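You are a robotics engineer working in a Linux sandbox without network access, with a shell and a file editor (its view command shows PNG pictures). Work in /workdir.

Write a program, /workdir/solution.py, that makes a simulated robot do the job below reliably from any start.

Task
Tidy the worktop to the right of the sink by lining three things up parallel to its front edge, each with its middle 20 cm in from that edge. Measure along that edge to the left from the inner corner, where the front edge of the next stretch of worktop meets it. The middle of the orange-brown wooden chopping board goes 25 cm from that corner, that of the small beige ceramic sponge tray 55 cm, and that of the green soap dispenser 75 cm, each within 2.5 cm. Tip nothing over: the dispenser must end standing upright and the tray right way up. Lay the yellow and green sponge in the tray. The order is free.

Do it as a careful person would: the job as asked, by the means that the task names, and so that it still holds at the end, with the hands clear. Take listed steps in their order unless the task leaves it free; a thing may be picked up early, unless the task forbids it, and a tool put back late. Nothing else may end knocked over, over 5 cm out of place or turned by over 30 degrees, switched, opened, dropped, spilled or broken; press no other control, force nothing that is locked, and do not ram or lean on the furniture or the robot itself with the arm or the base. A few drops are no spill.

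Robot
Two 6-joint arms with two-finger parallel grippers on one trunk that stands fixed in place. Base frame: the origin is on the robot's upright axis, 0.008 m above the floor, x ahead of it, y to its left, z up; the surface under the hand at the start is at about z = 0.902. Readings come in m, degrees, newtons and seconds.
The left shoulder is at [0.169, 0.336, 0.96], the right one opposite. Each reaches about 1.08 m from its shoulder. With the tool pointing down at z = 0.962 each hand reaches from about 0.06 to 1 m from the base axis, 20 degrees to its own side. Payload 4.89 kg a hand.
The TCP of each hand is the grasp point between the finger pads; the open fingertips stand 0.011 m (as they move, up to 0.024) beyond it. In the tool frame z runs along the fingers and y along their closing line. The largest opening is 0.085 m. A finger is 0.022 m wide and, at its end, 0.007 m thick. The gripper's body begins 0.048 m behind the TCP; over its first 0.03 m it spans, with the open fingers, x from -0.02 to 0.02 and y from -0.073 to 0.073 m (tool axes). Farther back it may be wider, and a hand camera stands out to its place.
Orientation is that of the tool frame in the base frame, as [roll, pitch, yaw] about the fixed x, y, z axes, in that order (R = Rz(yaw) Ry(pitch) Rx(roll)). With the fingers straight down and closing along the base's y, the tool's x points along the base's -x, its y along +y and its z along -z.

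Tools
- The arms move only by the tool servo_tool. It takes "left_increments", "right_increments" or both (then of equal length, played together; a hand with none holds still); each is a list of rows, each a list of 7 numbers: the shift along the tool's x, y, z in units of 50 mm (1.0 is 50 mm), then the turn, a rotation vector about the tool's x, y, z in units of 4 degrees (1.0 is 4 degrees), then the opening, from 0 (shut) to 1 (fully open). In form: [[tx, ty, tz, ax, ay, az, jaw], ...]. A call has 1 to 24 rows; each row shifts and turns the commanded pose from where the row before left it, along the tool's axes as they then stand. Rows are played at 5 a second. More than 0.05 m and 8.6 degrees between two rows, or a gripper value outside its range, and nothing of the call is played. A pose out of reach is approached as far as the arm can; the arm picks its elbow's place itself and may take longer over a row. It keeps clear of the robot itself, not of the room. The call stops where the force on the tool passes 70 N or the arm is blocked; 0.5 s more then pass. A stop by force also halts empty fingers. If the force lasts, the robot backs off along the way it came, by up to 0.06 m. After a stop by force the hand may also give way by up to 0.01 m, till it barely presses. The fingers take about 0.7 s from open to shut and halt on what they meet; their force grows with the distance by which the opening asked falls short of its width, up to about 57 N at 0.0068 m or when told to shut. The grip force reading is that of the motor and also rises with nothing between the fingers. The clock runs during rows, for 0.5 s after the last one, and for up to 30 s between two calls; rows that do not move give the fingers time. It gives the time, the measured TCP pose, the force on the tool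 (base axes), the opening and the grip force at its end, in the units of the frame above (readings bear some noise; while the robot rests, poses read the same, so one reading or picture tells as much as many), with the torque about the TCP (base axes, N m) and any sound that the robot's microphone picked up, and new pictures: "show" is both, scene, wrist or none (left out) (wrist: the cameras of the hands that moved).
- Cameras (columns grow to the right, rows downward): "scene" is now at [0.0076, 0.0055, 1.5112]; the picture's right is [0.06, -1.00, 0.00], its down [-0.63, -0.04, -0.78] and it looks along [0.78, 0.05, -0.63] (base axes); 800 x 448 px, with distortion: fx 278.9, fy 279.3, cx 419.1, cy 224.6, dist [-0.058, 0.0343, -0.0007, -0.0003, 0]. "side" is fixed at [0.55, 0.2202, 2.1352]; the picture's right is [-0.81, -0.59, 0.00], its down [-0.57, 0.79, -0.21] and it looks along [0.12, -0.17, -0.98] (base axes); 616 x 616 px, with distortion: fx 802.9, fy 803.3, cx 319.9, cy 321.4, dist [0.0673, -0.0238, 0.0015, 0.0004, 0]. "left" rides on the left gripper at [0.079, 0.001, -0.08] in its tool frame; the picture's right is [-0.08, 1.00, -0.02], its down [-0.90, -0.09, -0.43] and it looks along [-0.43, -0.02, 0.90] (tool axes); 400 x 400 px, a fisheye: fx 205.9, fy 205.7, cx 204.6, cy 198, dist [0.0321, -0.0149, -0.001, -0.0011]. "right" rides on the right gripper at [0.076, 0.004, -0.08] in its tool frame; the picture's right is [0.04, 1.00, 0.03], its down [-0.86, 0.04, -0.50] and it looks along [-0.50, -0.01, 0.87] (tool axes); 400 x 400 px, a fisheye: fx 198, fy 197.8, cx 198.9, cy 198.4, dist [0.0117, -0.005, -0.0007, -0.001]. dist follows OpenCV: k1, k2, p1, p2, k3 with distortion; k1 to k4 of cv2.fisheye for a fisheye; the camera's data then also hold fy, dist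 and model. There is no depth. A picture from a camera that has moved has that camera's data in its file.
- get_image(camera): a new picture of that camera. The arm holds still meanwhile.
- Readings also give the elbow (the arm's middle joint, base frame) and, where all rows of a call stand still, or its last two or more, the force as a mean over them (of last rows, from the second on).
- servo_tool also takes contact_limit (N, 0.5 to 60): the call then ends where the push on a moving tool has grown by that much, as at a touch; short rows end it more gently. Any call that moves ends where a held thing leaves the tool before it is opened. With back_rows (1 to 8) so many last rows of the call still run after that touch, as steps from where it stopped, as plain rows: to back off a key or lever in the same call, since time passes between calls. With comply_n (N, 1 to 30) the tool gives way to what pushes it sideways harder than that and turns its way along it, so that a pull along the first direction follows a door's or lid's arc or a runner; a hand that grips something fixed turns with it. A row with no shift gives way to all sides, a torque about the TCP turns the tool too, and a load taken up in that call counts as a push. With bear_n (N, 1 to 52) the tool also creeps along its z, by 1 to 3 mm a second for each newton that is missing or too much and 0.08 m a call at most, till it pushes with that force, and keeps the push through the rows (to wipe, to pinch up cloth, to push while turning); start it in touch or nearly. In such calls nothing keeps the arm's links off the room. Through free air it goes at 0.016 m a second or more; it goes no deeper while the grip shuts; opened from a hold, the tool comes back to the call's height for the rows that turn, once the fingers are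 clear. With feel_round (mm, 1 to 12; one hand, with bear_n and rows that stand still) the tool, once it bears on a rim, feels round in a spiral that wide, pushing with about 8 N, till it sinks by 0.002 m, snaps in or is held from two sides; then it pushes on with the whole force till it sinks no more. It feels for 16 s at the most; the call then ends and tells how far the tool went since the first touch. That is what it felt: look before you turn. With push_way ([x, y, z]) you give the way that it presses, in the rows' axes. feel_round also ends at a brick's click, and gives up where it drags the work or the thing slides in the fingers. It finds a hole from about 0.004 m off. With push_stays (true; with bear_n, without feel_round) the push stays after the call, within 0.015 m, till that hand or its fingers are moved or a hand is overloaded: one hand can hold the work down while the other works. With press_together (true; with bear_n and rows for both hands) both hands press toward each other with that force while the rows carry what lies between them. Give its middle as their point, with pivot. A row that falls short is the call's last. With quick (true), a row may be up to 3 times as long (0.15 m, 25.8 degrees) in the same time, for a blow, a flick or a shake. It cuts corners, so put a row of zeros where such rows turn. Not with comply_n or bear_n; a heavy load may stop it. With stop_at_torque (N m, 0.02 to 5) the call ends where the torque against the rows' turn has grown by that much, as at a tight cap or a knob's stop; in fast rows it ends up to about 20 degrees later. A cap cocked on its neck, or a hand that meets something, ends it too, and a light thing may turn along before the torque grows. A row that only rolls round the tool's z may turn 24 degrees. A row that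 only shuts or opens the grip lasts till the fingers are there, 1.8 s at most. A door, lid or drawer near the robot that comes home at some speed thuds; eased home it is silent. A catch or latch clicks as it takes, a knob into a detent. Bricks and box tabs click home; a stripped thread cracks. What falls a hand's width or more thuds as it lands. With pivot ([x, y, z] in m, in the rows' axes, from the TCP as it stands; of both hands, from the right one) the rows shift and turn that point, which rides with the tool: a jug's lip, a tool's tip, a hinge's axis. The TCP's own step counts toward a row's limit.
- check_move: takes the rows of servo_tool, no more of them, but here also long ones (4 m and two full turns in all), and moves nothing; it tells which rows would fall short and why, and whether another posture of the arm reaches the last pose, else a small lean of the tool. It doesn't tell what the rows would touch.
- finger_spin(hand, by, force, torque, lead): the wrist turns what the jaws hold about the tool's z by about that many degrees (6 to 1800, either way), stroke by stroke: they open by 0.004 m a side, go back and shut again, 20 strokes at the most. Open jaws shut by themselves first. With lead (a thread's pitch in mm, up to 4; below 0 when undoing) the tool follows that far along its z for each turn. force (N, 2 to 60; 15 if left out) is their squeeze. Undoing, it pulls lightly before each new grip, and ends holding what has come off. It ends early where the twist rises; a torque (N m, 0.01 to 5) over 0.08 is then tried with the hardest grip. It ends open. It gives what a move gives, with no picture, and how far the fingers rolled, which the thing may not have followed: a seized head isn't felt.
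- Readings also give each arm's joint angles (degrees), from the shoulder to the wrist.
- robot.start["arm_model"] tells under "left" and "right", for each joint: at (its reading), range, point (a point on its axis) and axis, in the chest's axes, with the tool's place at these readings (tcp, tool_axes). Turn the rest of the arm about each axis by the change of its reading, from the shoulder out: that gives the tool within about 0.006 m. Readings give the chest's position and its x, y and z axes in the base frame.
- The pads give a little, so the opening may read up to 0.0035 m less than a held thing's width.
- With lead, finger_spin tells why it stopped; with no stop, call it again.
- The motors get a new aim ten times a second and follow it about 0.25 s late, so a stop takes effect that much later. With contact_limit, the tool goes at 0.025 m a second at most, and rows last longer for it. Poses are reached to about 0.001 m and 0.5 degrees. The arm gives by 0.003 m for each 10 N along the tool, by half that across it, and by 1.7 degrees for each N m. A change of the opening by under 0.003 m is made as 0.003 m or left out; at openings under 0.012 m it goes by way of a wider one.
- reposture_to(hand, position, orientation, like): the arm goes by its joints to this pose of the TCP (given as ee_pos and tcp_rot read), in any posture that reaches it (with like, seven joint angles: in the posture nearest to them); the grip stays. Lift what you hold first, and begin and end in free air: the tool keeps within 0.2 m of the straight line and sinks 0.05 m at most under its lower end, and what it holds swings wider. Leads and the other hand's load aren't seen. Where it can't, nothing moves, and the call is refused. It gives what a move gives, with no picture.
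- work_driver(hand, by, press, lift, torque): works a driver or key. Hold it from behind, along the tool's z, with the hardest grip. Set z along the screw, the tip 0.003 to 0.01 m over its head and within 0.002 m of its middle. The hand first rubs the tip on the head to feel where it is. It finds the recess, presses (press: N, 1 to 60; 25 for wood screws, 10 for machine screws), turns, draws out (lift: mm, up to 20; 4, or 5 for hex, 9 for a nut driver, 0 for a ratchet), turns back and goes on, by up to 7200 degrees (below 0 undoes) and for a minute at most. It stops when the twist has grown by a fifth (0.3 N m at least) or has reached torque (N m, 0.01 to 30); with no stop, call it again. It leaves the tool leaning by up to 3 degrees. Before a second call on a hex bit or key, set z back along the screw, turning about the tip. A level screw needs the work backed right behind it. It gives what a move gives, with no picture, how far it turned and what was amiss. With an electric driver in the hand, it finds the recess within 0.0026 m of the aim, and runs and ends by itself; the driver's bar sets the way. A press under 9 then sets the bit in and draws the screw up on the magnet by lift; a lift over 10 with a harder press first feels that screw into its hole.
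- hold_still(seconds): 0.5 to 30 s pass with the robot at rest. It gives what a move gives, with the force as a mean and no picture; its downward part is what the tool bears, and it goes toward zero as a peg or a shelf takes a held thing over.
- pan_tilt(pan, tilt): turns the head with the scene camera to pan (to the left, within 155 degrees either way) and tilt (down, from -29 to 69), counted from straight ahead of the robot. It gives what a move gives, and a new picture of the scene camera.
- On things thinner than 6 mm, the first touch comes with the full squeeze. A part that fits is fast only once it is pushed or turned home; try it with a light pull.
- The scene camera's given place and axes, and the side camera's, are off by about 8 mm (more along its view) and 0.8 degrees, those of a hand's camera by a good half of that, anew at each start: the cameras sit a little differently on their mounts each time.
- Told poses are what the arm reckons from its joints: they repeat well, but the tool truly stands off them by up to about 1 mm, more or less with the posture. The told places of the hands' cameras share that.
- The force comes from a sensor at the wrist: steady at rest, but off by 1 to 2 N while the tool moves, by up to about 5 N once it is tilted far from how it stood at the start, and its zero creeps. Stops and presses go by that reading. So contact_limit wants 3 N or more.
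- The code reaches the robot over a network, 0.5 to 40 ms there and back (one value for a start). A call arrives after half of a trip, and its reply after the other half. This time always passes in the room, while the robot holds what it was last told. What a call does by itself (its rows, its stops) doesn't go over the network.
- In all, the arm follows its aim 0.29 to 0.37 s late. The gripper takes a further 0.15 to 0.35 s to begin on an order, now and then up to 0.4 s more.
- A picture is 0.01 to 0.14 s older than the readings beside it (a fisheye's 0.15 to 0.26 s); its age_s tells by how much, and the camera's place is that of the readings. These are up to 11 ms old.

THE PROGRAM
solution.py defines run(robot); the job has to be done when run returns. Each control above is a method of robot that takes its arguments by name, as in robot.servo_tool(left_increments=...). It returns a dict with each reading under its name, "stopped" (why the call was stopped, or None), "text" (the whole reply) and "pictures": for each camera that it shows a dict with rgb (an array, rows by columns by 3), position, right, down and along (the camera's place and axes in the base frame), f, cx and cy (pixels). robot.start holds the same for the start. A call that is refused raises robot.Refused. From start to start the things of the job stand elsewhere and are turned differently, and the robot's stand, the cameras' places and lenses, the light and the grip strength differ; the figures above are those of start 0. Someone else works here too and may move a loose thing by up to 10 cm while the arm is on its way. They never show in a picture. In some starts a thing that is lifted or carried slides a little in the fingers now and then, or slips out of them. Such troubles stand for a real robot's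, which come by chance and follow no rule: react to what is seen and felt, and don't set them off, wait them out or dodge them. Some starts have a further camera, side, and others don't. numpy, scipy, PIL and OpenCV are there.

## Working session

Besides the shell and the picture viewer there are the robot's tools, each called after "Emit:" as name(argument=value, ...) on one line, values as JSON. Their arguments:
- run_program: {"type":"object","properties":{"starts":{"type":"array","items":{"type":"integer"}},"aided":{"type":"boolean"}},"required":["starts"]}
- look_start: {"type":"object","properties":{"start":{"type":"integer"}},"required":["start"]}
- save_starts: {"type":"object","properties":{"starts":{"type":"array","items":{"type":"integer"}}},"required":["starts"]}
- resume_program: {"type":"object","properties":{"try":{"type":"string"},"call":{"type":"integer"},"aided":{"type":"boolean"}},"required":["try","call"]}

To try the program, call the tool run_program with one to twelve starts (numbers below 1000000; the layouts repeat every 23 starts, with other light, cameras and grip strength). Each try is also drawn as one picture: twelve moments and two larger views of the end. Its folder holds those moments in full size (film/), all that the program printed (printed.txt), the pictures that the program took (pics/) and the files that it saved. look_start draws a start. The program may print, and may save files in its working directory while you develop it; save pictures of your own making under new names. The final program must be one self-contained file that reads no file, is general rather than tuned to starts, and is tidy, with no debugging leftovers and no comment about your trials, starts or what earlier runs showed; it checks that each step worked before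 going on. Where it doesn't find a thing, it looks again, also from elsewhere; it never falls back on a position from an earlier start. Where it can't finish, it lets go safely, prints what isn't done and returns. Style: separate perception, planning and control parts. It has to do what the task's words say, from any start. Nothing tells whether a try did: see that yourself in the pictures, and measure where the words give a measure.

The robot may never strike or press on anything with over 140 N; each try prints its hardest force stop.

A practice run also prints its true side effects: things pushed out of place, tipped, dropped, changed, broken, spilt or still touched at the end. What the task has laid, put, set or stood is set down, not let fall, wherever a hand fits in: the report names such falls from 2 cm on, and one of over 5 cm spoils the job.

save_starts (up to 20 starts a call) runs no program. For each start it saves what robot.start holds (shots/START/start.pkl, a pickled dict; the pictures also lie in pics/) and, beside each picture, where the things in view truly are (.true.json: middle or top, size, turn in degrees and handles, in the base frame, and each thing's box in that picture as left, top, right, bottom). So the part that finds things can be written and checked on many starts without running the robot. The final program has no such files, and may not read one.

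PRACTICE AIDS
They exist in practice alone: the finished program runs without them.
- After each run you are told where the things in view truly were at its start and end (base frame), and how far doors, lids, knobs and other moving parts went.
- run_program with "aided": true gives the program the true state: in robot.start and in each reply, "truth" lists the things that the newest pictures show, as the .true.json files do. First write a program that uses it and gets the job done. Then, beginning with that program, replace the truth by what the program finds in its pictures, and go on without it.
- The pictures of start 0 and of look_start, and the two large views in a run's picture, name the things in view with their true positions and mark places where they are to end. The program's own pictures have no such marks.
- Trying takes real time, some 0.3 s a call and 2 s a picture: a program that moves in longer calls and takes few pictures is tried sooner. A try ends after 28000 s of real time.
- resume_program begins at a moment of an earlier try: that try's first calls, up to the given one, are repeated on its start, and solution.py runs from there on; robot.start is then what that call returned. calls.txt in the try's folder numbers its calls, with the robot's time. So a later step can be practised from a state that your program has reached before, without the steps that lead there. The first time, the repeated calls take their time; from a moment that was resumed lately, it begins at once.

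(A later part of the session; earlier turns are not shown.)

View /workdir/dev/m.png

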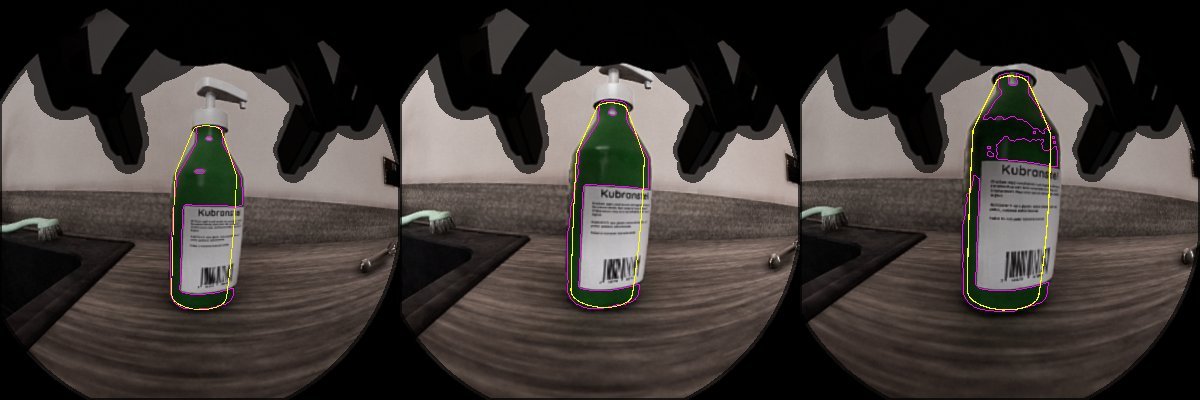

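```bash
cd /workdir && ls && wc -l src/*.py solution.py && cat src/10_model.py src/20_camera.py
```

```text
dev
pics
runs
shots
solution.py
src
src_press
start0
   284 src/10_model.py
   145 src/20_camera.py
   314 src/30_scene.py
   382 src/40_plan.py
   132 src/50_control.py
   307 src/60_job.py
  1564 solution.py
  3128 total
"""Lines up a chopping board, a sponge tray and a soap dispenser, and lays the sponge in the tray.

Parts: models of the robot and the things, perception, planning, control, and the job itself.
Lengths are in metres, angles in degrees, and poses are 4 x 4 matrices in the base frame. The
worktop's frame stands at the inner corner: x points in from the front edge, y to the left along it.
"""
from dataclasses import dataclass, replace
from functools import cached_property, partial
from itertools import combinations, product

import cv2
import numpy as np
from scipy import ndimage
from scipy.optimize import least_squares
from scipy.spatial import ConvexHull, cKDTree
from scipy.spatial.transform import Rotation

BOARD, TRAY, SPONGE, DISPENSER = "chopping board", "sponge tray", "sponge", "soap dispenser"
HANDS = ("left", "right")
FROM_EDGE = 0.20
FROM_CORNER = {BOARD: 0.25, TRAY: 0.55, DISPENSER: 0.75}


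# --------------------------------------------------------------------------------------------------
# Geometry
# --------------------------------------------------------------------------------------------------

def shift(x=0.0, y=0.0, z=0.0):
    pose = np.eye(4)
    pose[:3, 3] = x, y, z
    return pose


def turn(axes, angles):
    pose = np.eye(4)
    pose[:3, :3] = Rotation.from_euler(axes, angles, degrees=True).as_matrix()
    return pose


def inverse(pose):
    return np.linalg.inv(pose)


def transform(pose, points):
    return np.asarray(points, float) @ pose[:3, :3].T + pose[:3, 3]


def unit(vectors):
    return vectors / np.linalg.norm(vectors, axis=-1, keepdims=True)


def heading_of(pose):
    return np.degrees(np.arctan2(pose[1, 0], pose[0, 0]))


def wrapped(angle, period=360.0):
    return (angle + period / 2) % period - period / 2


def apart(a, b):
    """The distance and the angle between two poses."""
    cosine = (np.trace(a[:3, :3].T @ b[:3, :3]) - 1) / 2
    return np.linalg.norm(a[:3, 3] - b[:3, 3]), np.degrees(np.arccos(np.clip(cosine, -1, 1)))


def near(a, b, distance, angle):
    return np.less(apart(a, b), (distance, angle)).all()


def between(a, b, fractions):
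    """Poses on the straight way from a to b."""
    fractions = np.asarray(fractions, float)[:, None]
    rotation = Rotation.from_matrix(a[:3, :3].T @ b[:3, :3]).as_rotvec()
    poses = np.tile(a, (len(fractions), 1, 1))
    poses[:, :3, :3] = a[:3, :3] @ Rotation.from_rotvec(fractions * rotation).as_matrix()
    poses[:, :3, 3] += fractions * (b[:3, 3] - a[:3, 3])
    return poses


def along(waypoints, step, swing):
    """Poses from the first waypoint to the last, at most that step and swing apart."""
    poses = [waypoints[0][None]]
    for a, b in zip(waypoints, waypoints[1:]):
        count = int(max(np.divide(apart(a, b), (step, swing)))) + 1
        poses.append(between(a, b, np.arange(1, count + 1) / count))
    return np.concatenate(poses)


def grid(xs, ys, z=0.0):
    """The points of a level grid, one row for each x."""
    x, y = np.meshgrid(xs, ys, indexing="ij")
    return np.stack([x, y, np.full(x.shape, float(z))], -1)


def pointing(heading=0.0, lean=0.0):
    """The tool's orientation with the fingers leaning from straight down toward the heading."""
    return turn("z", heading) @ turn("y", 180 - lean)


# --------------------------------------------------------------------------------------------------
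# Models of the robot and the things
# --------------------------------------------------------------------------------------------------

FULL_OPENING, FINGER_WIDTH = 0.085, 0.022
# The trunk, neck and head: where their axis stands, and their heights against their radii.
TRUNK_X, TRUNK_PROFILE = -0.1, ((1.02, 1.14, 1.38, 1.5), (0.14, 0.06, 0.06, 0.16))


def other_hand(hand):
    return HANDS[1 - HANDS.index(hand)]


def fingertip_reach(opening):
    """How far the fingertips stand beyond the TCP: they swing forward as they shut."""
    return float(np.interp(opening, [0, 0.03, 0.05, 0.07, 0.085], [0.0245, 0.0235, 0.021, 0.0165, 0.011]))


def hand_spheres(opening):
    """Spheres (x, y, z, radius in the tool frame) that cover the gripper and its camera."""
    tip, pad = fingertip_reach(opening), opening / 2
    spheres = [(0, 0, z, 0.041) for z in (-0.125, -0.155, -0.185, -0.215)]
    spheres += [(0.087, 0, -0.097, 0.032), (0.052, 0, -0.12, 0.02)]
    for side in (-1, 1):
        spheres += [(x, side * (pad + 0.005), tip - 0.005, 0.0055) for x in (-0.0065, 0.0065)]
        spheres += [(x, side * (pad + 0.006), tip - back, 0.0075)
                    for x in (-0.005, 0.005) for back in (0.016, 0.027, 0.038)]
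        knuckle = np.array([0, side * (pad + 0.024), tip - 0.056, 0.016])
        outer_root, inner_root = (0, side * 0.06, tip - 0.1, 0.016), (0, side * 0.016, -0.072, 0.022)
        spheres += list(np.linspace(knuckle, outer_root, 4))
        spheres += list(np.linspace(knuckle - (0, side * 0.016, 0, 0), inner_root, 4))
        spheres += [(0, side * 0.028, -0.092, 0.024)]
        spheres += [(-0.044, side * 0.01, z, 0.017) for z in (-0.1, -0.118)]
    return np.array(spheres, float)


def moved_spheres(poses, spheres):
    """The spheres as they ride on each of the poses."""
    centres = np.einsum("nij,kj->nki", poses[:, :3, :3], spheres[:, :3]) + poses[:, None, :3, 3]
    return np.dstack([centres, np.broadcast_to(spheres[:, 3], centres.shape[:2])])


def gaps_between(a, b):
    """The gap between each set of spheres in a and its fellow in b."""
    a, b = a[:, :, None], b[:, None]
    return (np.linalg.norm(a[..., :3] - b[..., :3], axis=-1) - a[..., 3] - b[..., 3]).min((1, 2))


class Arm:
    """Kinematics of one arm, for many postures at once. Joint angles are in radians."""
    # Which of the spheres cover which part.
    HAND, UPPER_ARM, FOREARM, WRIST = slice(0, -31), slice(-31, -24), slice(-24, -13), slice(-15, None)

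    def __init__(self, start, hand):
        model, chest = start["arm_model"][hand], np.eye(4)
        chest[:3, :3], chest[:3, 3] = np.transpose(start["chest axes"]), start["chest position"]
        self.used = np.any(model["axis"], axis=1)
        self.axes = unit(np.array(model["axis"])[self.used] @ chest[:3, :3].T)
        self.points = transform(chest, np.array(model["point"])[self.used])
        self.rest = np.radians(model["at"])[self.used]
        self.limits = np.radians(model["range"])[self.used]
        tool = shift(*model["tcp"])
        tool[:3, :3] = Rotation.from_matrix(np.transpose(model["tool_axes"])).as_matrix()
        self.tool = chest @ tool

    def forward(self, joints):
        """The tool's pose, and a point on each joint's axis and that axis."""
        link = np.tile(np.eye(4), (len(joints), 1, 1))
        points, axes = [], []
        for axis, point, angles in zip(self.axes, self.points, (joints - self.rest).T):
            axes.append(link[:, :3, :3] @ axis)
            points.append(link[:, :3, :3] @ point + link[:, :3, 3])
            step = np.tile(np.eye(4), (len(joints), 1, 1))
            step[:, :3, :3] = Rotation.from_rotvec(angles[:, None] * axis).as_matrix()
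            step[:, :3, 3] = point - step[:, :3, :3] @ point
            link = link @ step
        return link @ self.tool, np.stack(points, 1), np.stack(axes, 1)

    def solve(self, poses):
        """The joints for each pose, and their margin in degrees from limits and singular postures."""
        joints = np.tile(self.rest, (len(poses), 1))
        unsolved = np.arange(len(poses))
        for _ in range(25):
            tool, points, axes = self.forward(joints[unsolved])
            wanted = poses[unsolved]
            twist = Rotation.from_matrix(wanted[:, :3, :3] @ tool[:, :3, :3].transpose(0, 2, 1))
            error = np.hstack([wanted[:, :3, 3] - tool[:, :3, 3], twist.as_rotvec()])
            jacobian = np.dstack([np.cross(axes, tool[:, None, :3, 3] - points), axes])
            normal = jacobian @ jacobian.transpose(0, 2, 1) + 1e-3 * np.eye(6)
            step = np.linalg.solve(normal, jacobian @ error[..., None])[..., 0]
            step /= np.maximum(1, np.abs(step).max(1, keepdims=True) / 0.35)
            joints[unsolved] = np.clip(joints[unsolved] + step, *self.limits.T)
            unsolved = unsolved[np.abs(error).max(1) > 5e-4]
            if not len(unsolved):
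                break
        room = np.column_stack([joints - self.limits[:, 0], self.limits[:, 1] - joints,
                                np.arcsin(np.abs(np.sin(joints[:, 4]))) - 0.15])
        margin = np.degrees(room.min(1))
        margin[unsolved] = -np.inf
        return joints, margin

    def spheres(self, joints, opening):
        """Spheres that cover the arm and its hand in each posture."""
        tool, points, axes = self.forward(joints)
        shoulder, elbow, forearm_end, wrist = (points[:, i] for i in (1, 2, 3, 4))
        across, ahead = axes[:, 1], tool[:, :3, 2]
        upper_end = elbow + 1.15 * across * np.sum((shoulder - elbow) * across, 1, keepdims=True)
        hub = tool[:, :3, 3] + ahead * np.sum((wrist - tool[:, :3, 3]) * ahead, 1, keepdims=True)
        links = [(shoulder, upper_end, 0.065, 7), (elbow, forearm_end, 0.052, 9)]
        links += [(a + 0.035 * unit(a - b), b, 0.046, 5)
                  for a, b in ((forearm_end, wrist), (wrist, hub), (hub, hub + 0.01 * ahead))]
        parts = [np.dstack([np.linspace(a, b, count, axis=1), np.full((len(a), count), radius)])
                 for a, b, radius, count in links]
        return np.concatenate([moved_spheres(tool, hand_spheres(opening))] + parts, 1)


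def ring(height, half_length, half_width, radius):
    """Points round a level rectangle with rounded corners."""
    points = []
    for quarter, signs in enumerate([(1, 1), (-1, 1), (-1, -1), (1, -1)]):
        angles = (quarter + np.linspace(0, 1, 7)) * np.pi / 2
        centre = np.multiply(signs, (half_length - radius, half_width - radius))
        points += [(*(centre + radius * np.array([np.cos(a), np.sin(a)])), height) for a in angles]
    return np.array(points)


# Cross-sections of each thing from the foot up: height, half length, half width, corner radius.
SECTIONS = {
    BOARD: [(0.001, 0.124, 0.084, 0.003), (0.016, 0.125, 0.085, 0.003)],
    TRAY: [(0.0, 0.081, 0.036, 0.014), (0.026, 0.09, 0.045, 0.022)],
    SPONGE: [(0.001, 0.04, 0.025, 0.003), (0.025, 0.04, 0.025, 0.003)],
    DISPENSER: [(0.001, 0.026, 0.026, 0.026), (0.112, 0.026, 0.026, 0.026), (0.152, 0.012, 0.012, 0.012)],
}
PUMP_SECTIONS = [(0.165, 0.013, 0.013, 0.013), (0.185, 0.035, 0.035, 0.035), (0.198, 0.035, 0.035, 0.035)]
SPONGE_TOP_SECTIONS = [(0.02, 0.04, 0.025, 0.003), (0.026, 0.04, 0.025, 0.003)]
TRAY_FLOOR, TRAY_INSIDE = 0.0045, (0.085, 0.04)
UNSEEN = 0.05  # The doubt about a place that is only presumed.


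@dataclass(frozen=True, eq=False)
class Thing:
    """A thing where it was seen, give or take the doubt. Its frame stands in its foot, x along it."""
    name: str
    pose: np.ndarray
    scale: float = 1.0
    doubt: float = UNSEEN

    @property
    def place(self):
        return self.pose[:3, 3]

    @property
    def height(self):
        return SECTIONS[self.name][-1][0] * self.scale

    def outline(self):
        """Points whose convex hull is the part of the thing that it is known by."""
        return transform(self.pose, OUTLINES[self.name] * self.scale)

    def body(self):
        """Points all over the thing, some millimetres apart."""
        return transform(self.pose, BODIES[self.name] * self.scale)

    @cached_property
    def tree(self):
        return cKDTree(self.body())


def body_points(sections, spacing=0.007):
    """Points that fill the solid with these cross-sections."""
    sections, layers = np.array(sections), []
    for height in np.linspace(0, sections[-1, 0], int(sections[-1, 0] / 0.01) + 2):
        length, width, radius = (np.interp(height, sections[:, 0], sections[:, i]) for i in (1, 2, 3))
        xs, ys = (np.linspace(-half, half, 2 * int(half / spacing) + 3) for half in (length, width))
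        points = grid(xs, ys, height).reshape(-1, 3)
        beyond = np.maximum(np.abs(points[:, :2]) - (length - radius, width - radius), 0)
        layers.append(points[np.linalg.norm(beyond, axis=1) < radius + 0.0015])
    return np.vstack(layers)


RIMS = {name: np.vstack([ring(*section) for section in SECTIONS[name]]) for name in SECTIONS}
OUTLINES = {**RIMS, SPONGE: np.vstack([ring(*section) for section in SPONGE_TOP_SECTIONS])}
BODIES = {name: body_points(SECTIONS[name] + PUMP_SECTIONS * (name == DISPENSER)) for name in SECTIONS}


# --------------------------------------------------------------------------------------------------
# Perception: cameras
# --------------------------------------------------------------------------------------------------

class View:
    """A picture with its camera model. The mount is the camera's error: a shift and a rotation vector."""

    def __init__(self, camera, picture, robot_spheres, mount):
        self.camera, self.rgb, self.robot_spheres = camera, np.asarray(picture["rgb"]), robot_spheres
        self.told = shift(*picture["position"])
        axes = np.column_stack([picture["right"], picture["down"], picture["along"]])
        self.told[:3, :3] = Rotation.from_matrix(axes).as_matrix()
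        self.focal = np.array([picture["f"], picture.get("fy", picture["f"])], float)
        self.centre = np.array([picture["cx"], picture["cy"]], float)
        self.angles, self.radii = self.lens_curve(picture)
        self.pose = self.mounted(mount)

    @staticmethod
    def lens_curve(picture):
        """A table of the angle from the optical axis against the radius in the picture."""
        angles, k = np.linspace(0, 1.25, 500), np.append(picture.get("dist", []), np.zeros(5))
        if picture.get("model") == "fisheye":
            return angles, angles * np.polyval([k[3], k[2], k[1], k[0], 1], angles ** 2)
        radii = np.tan(angles) * np.polyval([k[4], k[1], k[0], 1], np.tan(angles) ** 2)
        return angles, np.maximum.accumulate(radii)

    def mounted(self, mount):
        error = shift(*mount[:3])
        error[:3, :3] = Rotation.from_rotvec(mount[3:]).as_matrix()
        return self.told @ error

    @property
    def eye(self):
        return self.pose[:3, 3]

    def project(self, points):
        local = transform(inverse(self.pose), points)
        off_axis = np.linalg.norm(local[..., :2], axis=-1, keepdims=True) + 1e-12
        radius = np.interp(np.arctan2(off_axis, local[..., 2:]), self.angles, self.radii, right=50)
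        return local[..., :2] / off_axis * radius * self.focal + self.centre

    def local_rays(self, pixels):
        flat = (np.asarray(pixels, float) - self.centre) / self.focal
        radius = np.linalg.norm(flat, axis=-1, keepdims=True) + 1e-12
        angle = np.interp(radius, self.radii, self.angles)
        return np.concatenate([flat / radius * np.sin(angle), np.cos(angle)], -1)

    def rays(self, pixels):
        return self.local_rays(pixels) @ self.pose[:3, :3].T

    def sample(self, image, points):
        """The values of an image of this view at a grid of points; zero outside the picture."""
        pixels = self.project(points).astype(np.float32)
        return cv2.remap(image.astype(np.float32), pixels[..., 0], pixels[..., 1], cv2.INTER_LINEAR)

    def sees(self, points):
        return self.sample(self.clear, points) > 0.99

    @cached_property
    def pixel_rays(self):
        return self.local_rays(np.dstack(np.indices(self.rgb.shape[:2])[::-1])).astype(np.float32)

    @cached_property
    def clear(self):
        """The pixels that show the room: inside the lens's circle and not behind the robot."""
        off_axis = np.degrees(np.arccos(self.pixel_rays[..., 2])).astype(int)
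        lit = cv2.blur(self.rgb, (5, 5)).max(2) > 25
        share_lit = np.bincount(off_axis.ravel(), lit.ravel()) / (np.bincount(off_axis.ravel()) + 1)
        clear = off_axis < np.flatnonzero(share_lit > 0.1).max(initial=0) - 1
        clear[:2] = clear[-2:] = clear[:, :2] = clear[:, -2:] = False
        for centre, radius in zip(transform(inverse(self.pose), self.robot_spheres[:, :3]),
                                  self.robot_spheres[:, 3] + 0.004):
            distance = np.linalg.norm(centre)
            if distance > radius + 0.01 and centre[2] > 0:
                clear &= self.pixel_rays @ centre.astype(np.float32) < np.sqrt(distance ** 2 - radius ** 2)
        return clear

    @cached_property
    def log_rgb(self):
        return np.log(cv2.GaussianBlur(self.rgb.astype(np.float32), (0, 0), 0.6) + 6)

    def remount(self, mount):
        self.pose = self.mounted(mount)
        self.__dict__.pop("clear", None)


def on_level(eyes, rays, height):
    """Where rays come down on the level plane of that height."""
    return eyes + rays * (height - eyes[..., 2:]) / np.minimum(rays[..., 2:], -1e-3)


def grain_map(view, points):
    """The fine texture that the view shows at a grid of points, and where it shows any."""
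    grey, seen = view.sample(view.log_rgb.mean(2), points), view.sees(points)
    seen &= unit(points - view.eye)[..., 2] < -0.5
    return np.clip(cv2.GaussianBlur(grey, (0, 0), 0.8) - cv2.GaussianBlur(grey, (0, 0), 4), -0.15, 0.15), seen


def patch_matches(first, second, half=16, reach=14):
    """Pairs of places in two grain maps that show the same patch."""
    (grain_a, seen_a), (grain_b, seen_b) = first, second
    usable = ndimage.minimum_filter(seen_a & seen_b, 2 * half + 9, mode="constant")
    wide = half + reach
    for row, col in product(*(range(wide, size - wide, 22) for size in usable.shape)):
        if not usable[row, col]:
            continue
        patch = grain_a[row - half:row + half + 1, col - half:col + half + 1]
        area = grain_b[row - wide:row + wide + 1, col - wide:col + wide + 1]
        score = cv2.matchTemplate(area, patch, cv2.TM_CCOEFF_NORMED)
        i, j = np.unravel_index(score.argmax(), score.shape)
        if score[i, j] > 0.65 and 0 < i < 2 * reach and 0 < j < 2 * reach:
            fine = [(s[0] - s[2]) / (2 * (s[0] - 2 * s[1] + s[2]) - 1e-9)
                    for s in (score[i - 1:i + 2, j], score[i, j - 1:j + 2])]
            yield (row, col), (row + i - reach + fine[0], col + j - reach + fine[1])


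def calibrate(views, height, height_spread):
    """A hand camera's mount and the worktop's height that bring the grain in its views to agree."""
    cell, origin = 0.0015, np.mean([view.eye for view in views], 0)[:2] - (0.25, 0.6)
    points = grid(origin[0] + cell * np.arange(480), origin[1] + cell * np.arange(800), height)
    maps = [grain_map(view, points) for view in views]
    indices, rays = [], []
    for pair in combinations(range(len(views)), 2):
        for places in patch_matches(maps[pair[0]], maps[pair[1]]):
            indices.append(pair)
            rays.append([transform(inverse(views[i].pose), [*(origin + cell * np.array(place)), height])
                         for i, place in zip(pair, places)])
    if len(indices) < 30:
        return None
    indices, rays = np.array(indices), np.array(rays)
    spread = np.array([0.004] * 3 + [0.007] * 3 + [height_spread])

    def mismatch(x):
        poses = np.array([view.mounted(x[:6] * spread[:6]) for view in views])[indices]
        hits = on_level(poses[..., :3, 3], np.einsum("nkij,nkj->nki", poses[..., :3, :3], rays),
                        height + x[6] * spread[6])
        return (hits[:, 0] - hits[:, 1])[:, :2].ravel()

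    x = np.zeros(7)
    for tolerance in (0.01, 0.004, 0.002, 0.001, 0.0007, 0.0007):
        weights = 1 / np.sqrt(1 + (mismatch(x) / tolerance) ** 4) / 0.0015
        x = least_squares(lambda x: np.append(weights * mismatch(x), x), x).x
    return x[:6] * spread[:6], height + x[6] * spread[6]
```

```bash
cd /workdir && cat src/30_scene.py
```

```text
# --------------------------------------------------------------------------------------------------
# Perception: the worktop
# --------------------------------------------------------------------------------------------------

WORKTOP_DEPTH, WORKTOP_LENGTH, FRONT_FACE = 0.62, 0.92, 0.035


def disagreement(views, points, ignoring=(), sheen=0):
    """How much views of one camera differ at a grid of points: little where the surface really is.

    The things in ignoring are left out, as are differences that are wider than sheen cells.
    """
    samples = []
    for view in views:
        usable = view.clear.copy()
        for thing in ignoring:
            usable &= outside_of(view, thing.body(), view.pixel_rays) > 0.008
        samples.append((view.camera, view.sample(view.log_rgb, points), view.sample(usable, points) > 0.99))
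    worst = np.full(points.shape[:2], np.nan)
    for (camera_a, a, seen_a), (camera_b, b, seen_b) in combinations(samples, 2):
        both = seen_a & seen_b
        if camera_a != camera_b or both.sum() < 2000:
            continue
        difference = cv2.GaussianBlur((a - b - np.median((a - b)[both], 0)) * both[..., None], (0, 0), 0.8)
        if sheen:
            coded = np.clip(128 + 128 * difference, 0, 255).astype(np.uint8)
            difference -= cv2.medianBlur(coded, sheen) / 128 - 1
        worst = np.fmax(worst, np.where(both, np.abs(difference).max(2), np.nan))
    return worst


def step_strength(gaps, width):
    """For each row of a map, how much more gap there is in the rows before it than in those after."""
    known = np.isfinite(gaps)
    total, count = (np.cumsum(np.pad(values, ((width + 1, width), (0, 0))), 0)
                    for values in (np.where(known, gaps, 0), known))
    count = count[width:] - count[:-width]
    mean = np.where(count > width / 3, (total[width:] - total[:-width]) / np.maximum(count, 1), np.nan)
    return np.nansum(mean[:len(gaps)] - mean[width:width + len(gaps)], 1)


def gap_map(views, frame, xs, ys):
    """From 0 where the views show a surface in the frame's plane to 1 where they look past it."""
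    return np.clip((disagreement(views, transform(frame, grid(xs, ys))) - 0.15) / 0.25, 0, 1)


def find_front_edge(views, guess, reach, swing):
    """The guessed frame, put on the front edge within that reach and swing; None if none shows."""
    cell, blur = 0.002, 0.005
    xs, ys = np.arange(-0.3, 0.35, cell), np.arange(0.04, WORKTOP_LENGTH, cell)
    gaps, best = gap_map(views, guess, xs, ys), (0.1, None)
    rows, cols = np.indices(gaps.shape)
    for angle in np.linspace(-swing, swing, 41):
        slant = -np.tan(np.radians(angle)) * (cols - cols.mean())
        sheared = ndimage.map_coordinates(gaps, [rows + slant, cols], order=1, cval=np.nan)
        strength = (step_strength(sheared, 15) + step_strength(sheared, 3)) / 2 * cell * (np.abs(xs) < reach)
        if strength.max() > best[0]:
            middle = shift(xs[strength.argmax()] - blur, ys.mean())
            best = strength.max(), guess @ middle @ turn("z", angle) @ shift(0, -ys.mean())
    return best[1]


def corner_sighting(view, edge):
    """How plainly, how far along the edge and at what slant a view shows the light gap ending."""
    cell = 0.002
    xs, ys = np.arange(-0.034, -0.008, cell), np.arange(-0.4, 0.4, cell)
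    strip, top = transform(edge, grid(xs, ys)), transform(edge, grid(0.005 - xs, ys))
    if view.sees(top).sum() < 100:
        return 0.0, 0.0, 0.0
    grey = np.median(view.sample(view.log_rgb, top)[view.sees(top)], 0)
    red, green, _ = np.moveaxis(view.sample(view.log_rgb, strip) - grey, 2, 0)
    gaps = np.where(view.sees(strip), np.clip((red - 0.15) / 0.35, 0, 1) * (green - red < 0.25), np.nan).T
    strength = -(step_strength(gaps, 20) + step_strength(gaps, 4)) / 2 / len(xs)
    strength -= np.cumsum(np.nansum(gaps, 1)) / len(xs) * cell / 0.05  # No gap lies beyond the corner.
    end, eye = ys[strength.argmax()] - cell / 2, transform(inverse(edge), view.eye)
    # The gap seems to end early, by as much as the view sees of the next stretch's front face.
    slant = max(0.0, (eye[1] - end) / eye[2])
    return strength.max(), end - FRONT_FACE * slant, slant


def find_corner(views, edge, witnesses):
    """The frame on the front edge, slid to the inner corner; None unless so many views agree on it."""
    strength, place, slant = np.transpose([corner_sighting(view, edge) for view in views])
    agree = (np.abs(place - place[:, None]) < 0.02) & (strength > 0.35)
    chosen = agree[np.argmax(agree @ strength)]
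    if chosen.sum() < witnesses:
        return None
    return edge @ shift(0, np.average(place[chosen], weights=(strength / (0.05 + slant ** 4))[chosen]))


def large_patches(mask, least):
    labels, _ = ndimage.label(mask)
    return mask & (np.bincount(labels.ravel()) > least)[labels]


def find_clutter(views, worktop, things):
    """Points on whatever else lies on the worktop, such as a utensil."""
    cell = 0.002
    xs, ys = np.arange(0.015, WORKTOP_DEPTH - 0.02, cell), np.arange(0.05, WORKTOP_LENGTH - 0.01, cell)
    odd = disagreement(views, transform(worktop, grid(xs, ys)), things, sheen=41) > 0.33
    odd = ndimage.binary_opening(ndimage.binary_closing(odd, iterations=2), iterations=3)
    odd = large_patches(odd, 0.0008 / cell ** 2)
    # A raised thing also disturbs the worktop that it hides, so that part is trimmed off.
    raised, solid = grid(xs, ys, 0.018), odd.copy()
    for view in views:
        eye = transform(inverse(worktop), view.eye)
        behind = (on_level(eye, raised - eye, 0)[..., :2] - (xs[0], ys[0])) / cell
        hidden = ndimage.map_coordinates(odd, behind.transpose(2, 0, 1), order=0, cval=True)
        solid &= hidden | (unit(raised - eye)[..., 2] > -0.7) | ~view.sees(transform(worktop, raised))
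    places = grid(xs, ys)[::3, ::3][large_patches(solid, 0.0001 / cell ** 2)[::3, ::3]]
    return transform(worktop, np.vstack([places + (0, 0, height) for height in (0.008, 0.018, 0.028)]))


# --------------------------------------------------------------------------------------------------
# Perception: the things
# --------------------------------------------------------------------------------------------------

def outside_of(view, points, local_rays):
    """How far each ray passes outside the convex hull of the points; negative where it hits."""
    local = transform(inverse(view.pose), points)
    axis = unit(unit(local).mean(0))
    across = np.linalg.svd(axis[None])[2][1:]
    sides = ConvexHull(local @ across.T / np.maximum(local @ axis, 0.005)[:, None]).equations
    normals = unit(sides[:, :2] @ across + sides[:, 2:] * axis).astype(local_rays.dtype)
    return (local_rays @ normals.T).max(-1) * np.linalg.norm(local.mean(0))


def colour_masks(view, worktop, name):
    """A mask for each colour that a thing may be known by, and one of all that may be part of it.

    Colours are taken against the worktop, which counts as grey.
    """
    top = transform(worktop, grid(np.arange(0.02, WORKTOP_DEPTH, 0.01), np.arange(0, WORKTOP_LENGTH, 0.01)))
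    shades = view.sample(view.log_rgb, top)
    bare = view.sees(top) & (np.ptp(shades, axis=2) < 0.8)
    grey = np.median(shades[bare] if bare.any() else view.log_rgb[view.clear], 0)
    red, green, blue = np.moveaxis(view.log_rgb - grey, 2, 0)
    orange = (red - green > 0.2) & (red - blue > 0.45) & (red > -0.9)
    verdant = (2 * green - red - blue > 0.33) & (green > -1.0) & ~orange
    beige = (red - blue + 0.3 * green > 0.13) & (green > -0.4) & ~orange & ~verdant
    pad = (green - red > 0.25) & (green - blue > -0.02) & (green > -1.7)
    foam = (2 * green - red - blue > 0.22) & (green > 0.55) & ~orange
    bottle = verdant & (green - red > 0.4)
    masks = {BOARD: [orange], TRAY: [beige], SPONGE: [pad, foam], DISPENSER: [bottle]}[name]
    masks = [ndimage.binary_opening(ndimage.binary_closing(mask), np.ones((3, 3))) for mask in masks]
    fill = np.any(masks, 0) | {TRAY: verdant, DISPENSER: green > 0.1}.get(name, False)
    # Only rays that pass low over the worktop can meet the thing.
    camera = inverse(worktop) @ view.pose
    rays = view.pixel_rays @ camera[:3, :3].T
    low = on_level(camera[:3, 3], rays, 0)
    high = on_level(camera[:3, 3], rays, min(SECTIONS[name][-1][0] + 0.03, camera[2, 3]))
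    above = (np.maximum(low, high)[..., :2] > (-0.06 if name == BOARD else 0.003, 0)).all(2)
    above &= (np.minimum(low, high)[..., :2] < (WORKTOP_DEPTH + 0.01, WORKTOP_LENGTH + 0.15)).all(2)
    return [mask & above for mask in masks], fill


def first_guesses(view, worktop, name, mask):
    """Rough poses of a thing from the largest patches of its colour."""
    labels, _ = ndimage.label(mask)
    sizes, level = np.bincount(labels.ravel())[1:], worktop[2, 3]
    for label in [i + 1 for i in np.argsort(-sizes)[:4] if sizes[i] > 25]:
        rays = view.rays(np.argwhere(labels == label)[:, ::-1])
        if name == DISPENSER:
            feet = on_level(view.eye, rays, level)
            nearest = feet[np.argsort(np.linalg.norm(feet - view.eye, axis=1))[:len(feet) // 50 + 3]].mean(0)
            middle = nearest[:2] + SECTIONS[name][0][1] * unit((nearest - view.eye)[:2])
            yield Thing(name, shift(*middle, level))
            continue
        top = on_level(view.eye, rays, level + 0.7 * SECTIONS[name][-1][0])
        middle, sides, angle = cv2.minAreaRect(top[:, :2].astype(np.float32))
        if np.prod(sides) > np.prod(SECTIONS[name][-1][1:3]):
            for extra in (0, 90):
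                yield Thing(name, shift(*middle, level) @ turn("z", angle + extra))


def fit_outline(view, clear, mask, guess):
    """The guess, moved till its outline lies on the mask's border; None if too little of that shows."""
    border = ndimage.binary_fill_holes(mask)
    border &= ~ndimage.binary_erosion(border) & ndimage.binary_erosion(clear, iterations=2)
    rays = view.pixel_rays[border].astype(float)
    rays = rays[outside_of(view, guess.outline(), rays) < 0.025]
    if len(rays) < 25:
        return None
    if guess.name == DISPENSER:  # Its labels cut into the green, so only the outer border counts.
        rays = rays[outside_of(view, transform(view.pose, rays), rays) > -2.5 / view.focal[0]]
    rays = rays[::len(rays) // 200 + 1]
    pixel = np.linalg.norm(guess.place - view.eye) / view.focal[0]

    def varied(x):
        ahead, aside, angle, growth, blur = x * (0.05, 0.05, 30, 0.02, 0.7 * pixel)
        pose = guess.pose @ shift(ahead, aside) @ turn("z", angle)
        return replace(guess, pose=pose, scale=1 + growth), blur

    def misses(x):
        thing, blur = varied(x)
        return outside_of(view, thing.outline(), rays) - blur

    x = np.zeros(5)
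    for tolerance in (0.02, 0.008, 0.004, 0.002, 0.001):
        weights = np.sqrt(40 / len(rays) / (1 + (misses(x) / max(tolerance, pixel)) ** 4)) / pixel
        x = least_squares(lambda x: np.append(weights * misses(x), x), x, method="lm", ftol=1e-3).x
    return varied(x)[0]


def likeness(view, clear, mask, fill, thing, least_in_view):
    """Near 1 where the thing is well in view and its outline holds its colours, with none around it."""
    outside = outside_of(view, thing.outline(), view.pixel_rays)
    inner, around = clear & (outside < -0.001), clear & (outside > 0.002) & (outside < 0.01)
    in_view = view.sample(clear, thing.body()[None, ::5]).mean()
    if inner.sum() < 30 or not around.any() or in_view < least_in_view or abs(thing.scale - 1) > 0.1:
        return 0.0
    return min(fill[inner].mean(), 3 * mask[inner].mean()) - mask[around].mean() - 0.15 * (1 - in_view)


def shows_at(view, worktop, thing):
    """Whether a thing's colours fill most of the outline that it is thought to have."""
    inner = view.clear & (outside_of(view, thing.outline(), view.pixel_rays) < 0)
    return inner.any() and colour_masks(view, worktop, thing.name)[1][inner].mean() > 0.45


def offset_over(thing, support):
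    """A thing's pose in the frame of another, or None unless both are known and it is over that one."""
    if thing is None or support is None:
        return None
    offset = inverse(support.pose) @ thing.pose
    return offset if (np.abs(offset[:2, 3]) < SECTIONS[support.name][-1][1:3]).all() else None


def at_rest(thing, worktop, known):
    """The thing, put level on what is under it."""
    level = worktop[2, 3]
    for support, height in ((BOARD, SECTIONS[BOARD][-1][0]), (TRAY, TRAY_FLOOR)):
        if thing.name == SPONGE and offset_over(thing, known.get(support)) is not None:
            level += height
    return replace(thing, pose=shift(*thing.place[:2], level) @ turn("z", heading_of(thing.pose)))


def find_thing(view, worktop, name, known, least_in_view=0.35):
    """The best sighting of a thing with at least that share of it in the view, or None.

    The known things serve as first guess and keep the two green ones from being mixed up.
    """
    masks, fill = colour_masks(view, worktop, name)
    clear = view.clear
    rival = known.get({SPONGE: DISPENSER, DISPENSER: SPONGE}.get(name))
    if rival:
        clear = clear & (outside_of(view, rival.outline(), view.pixel_rays) > 0.003)
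    guesses = ((mask, guess) for mask in masks & clear
               for guess in (known.get(name), *first_guesses(view, worktop, name, mask)) if guess)
    best, best_score = None, 0.72
    for mask, guess in guesses:
        thing = fit_outline(view, clear, mask, at_rest(guess, worktop, known))
        if thing is None:
            continue
        inward, leftward, _ = transform(inverse(worktop), thing.place)
        on_worktop = -0.02 < inward < WORKTOP_DEPTH and 0.05 < leftward < WORKTOP_LENGTH + 0.1
        score = likeness(view, clear, mask, fill, thing, least_in_view)
        if on_worktop and score > best_score:
            sight = view.eye - thing.place
            misfit = 0.03 * (1 - score) + 0.3 * max(0, abs(thing.scale - 1) - 0.04)
            doubt = 0.012 * sight @ sight / sight[2] + misfit
            best, best_score = replace(thing, doubt=doubt), score
        if best_score > 0.93:
            break
    return best


class Scene:
    """What is known of the worktop, and of the things and the clutter on it."""

    def __init__(self, worktop):
        self.worktop, self.things, self.clutter = worktop, {}, cKDTree(np.empty((0, 3)))

    def take_stock(self, views):
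        """Finds everything afresh, each thing where most of the views agree on it."""
        self.things = {}
        for name in (BOARD, TRAY, DISPENSER, SPONGE):
            sightings = [find_thing(view, self.worktop, name, self.things) for view in views]
            sightings = [thing for thing in sightings if thing]
            groups = [[b for b in sightings if np.linalg.norm(a.place - b.place) < 0.04] for a in sightings]
            if groups:
                group = max(groups, key=lambda group: sum(1 / thing.doubt for thing in group))
                self.things[name] = min(group, key=lambda thing: thing.doubt)
        self.clutter = cKDTree(find_clutter(views, self.worktop, self.things.values()))

    def observe(self, view, sought=None):
        """Takes over the sightings that are better than before or show a change; gives the names seen.

        All but the thing sought count only when they are seen well and almost whole.
        """
        seen = set()
        for name in (BOARD, TRAY, DISPENSER, SPONGE):
            new = find_thing(view, self.worktop, name, self.things, 0.35 if name == sought else 0.85)
            if new is None or (name != sought and new.doubt > 0.011):
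                continue
            seen.add(name)
            old = self.things.setdefault(name, new)
            # A thing looks the same when turned end for end, and the dispenser however it is turned.
            change = heading_of(new.pose) - heading_of(old.pose)
            real_change = 0 if name == DISPENSER else wrapped(change, 180)
            moved = apart(new.pose, old.pose)[0] + np.radians(abs(real_change)) * SECTIONS[name][0][1]
            if new.doubt < old.doubt + 0.002 or moved > new.doubt + old.doubt:
                self.things[name] = replace(new, pose=new.pose @ turn("z", real_change - change))
        return seen

    def distrust(self, name):
        """Keeps a thing's place only as a hint till it is seen again."""
        if name in self.things:
            self.things[name] = replace(self.things[name], doubt=UNSEEN)

    def sponge_offset(self):
        return offset_over(self.things.get(SPONGE), self.things.get(TRAY))
```

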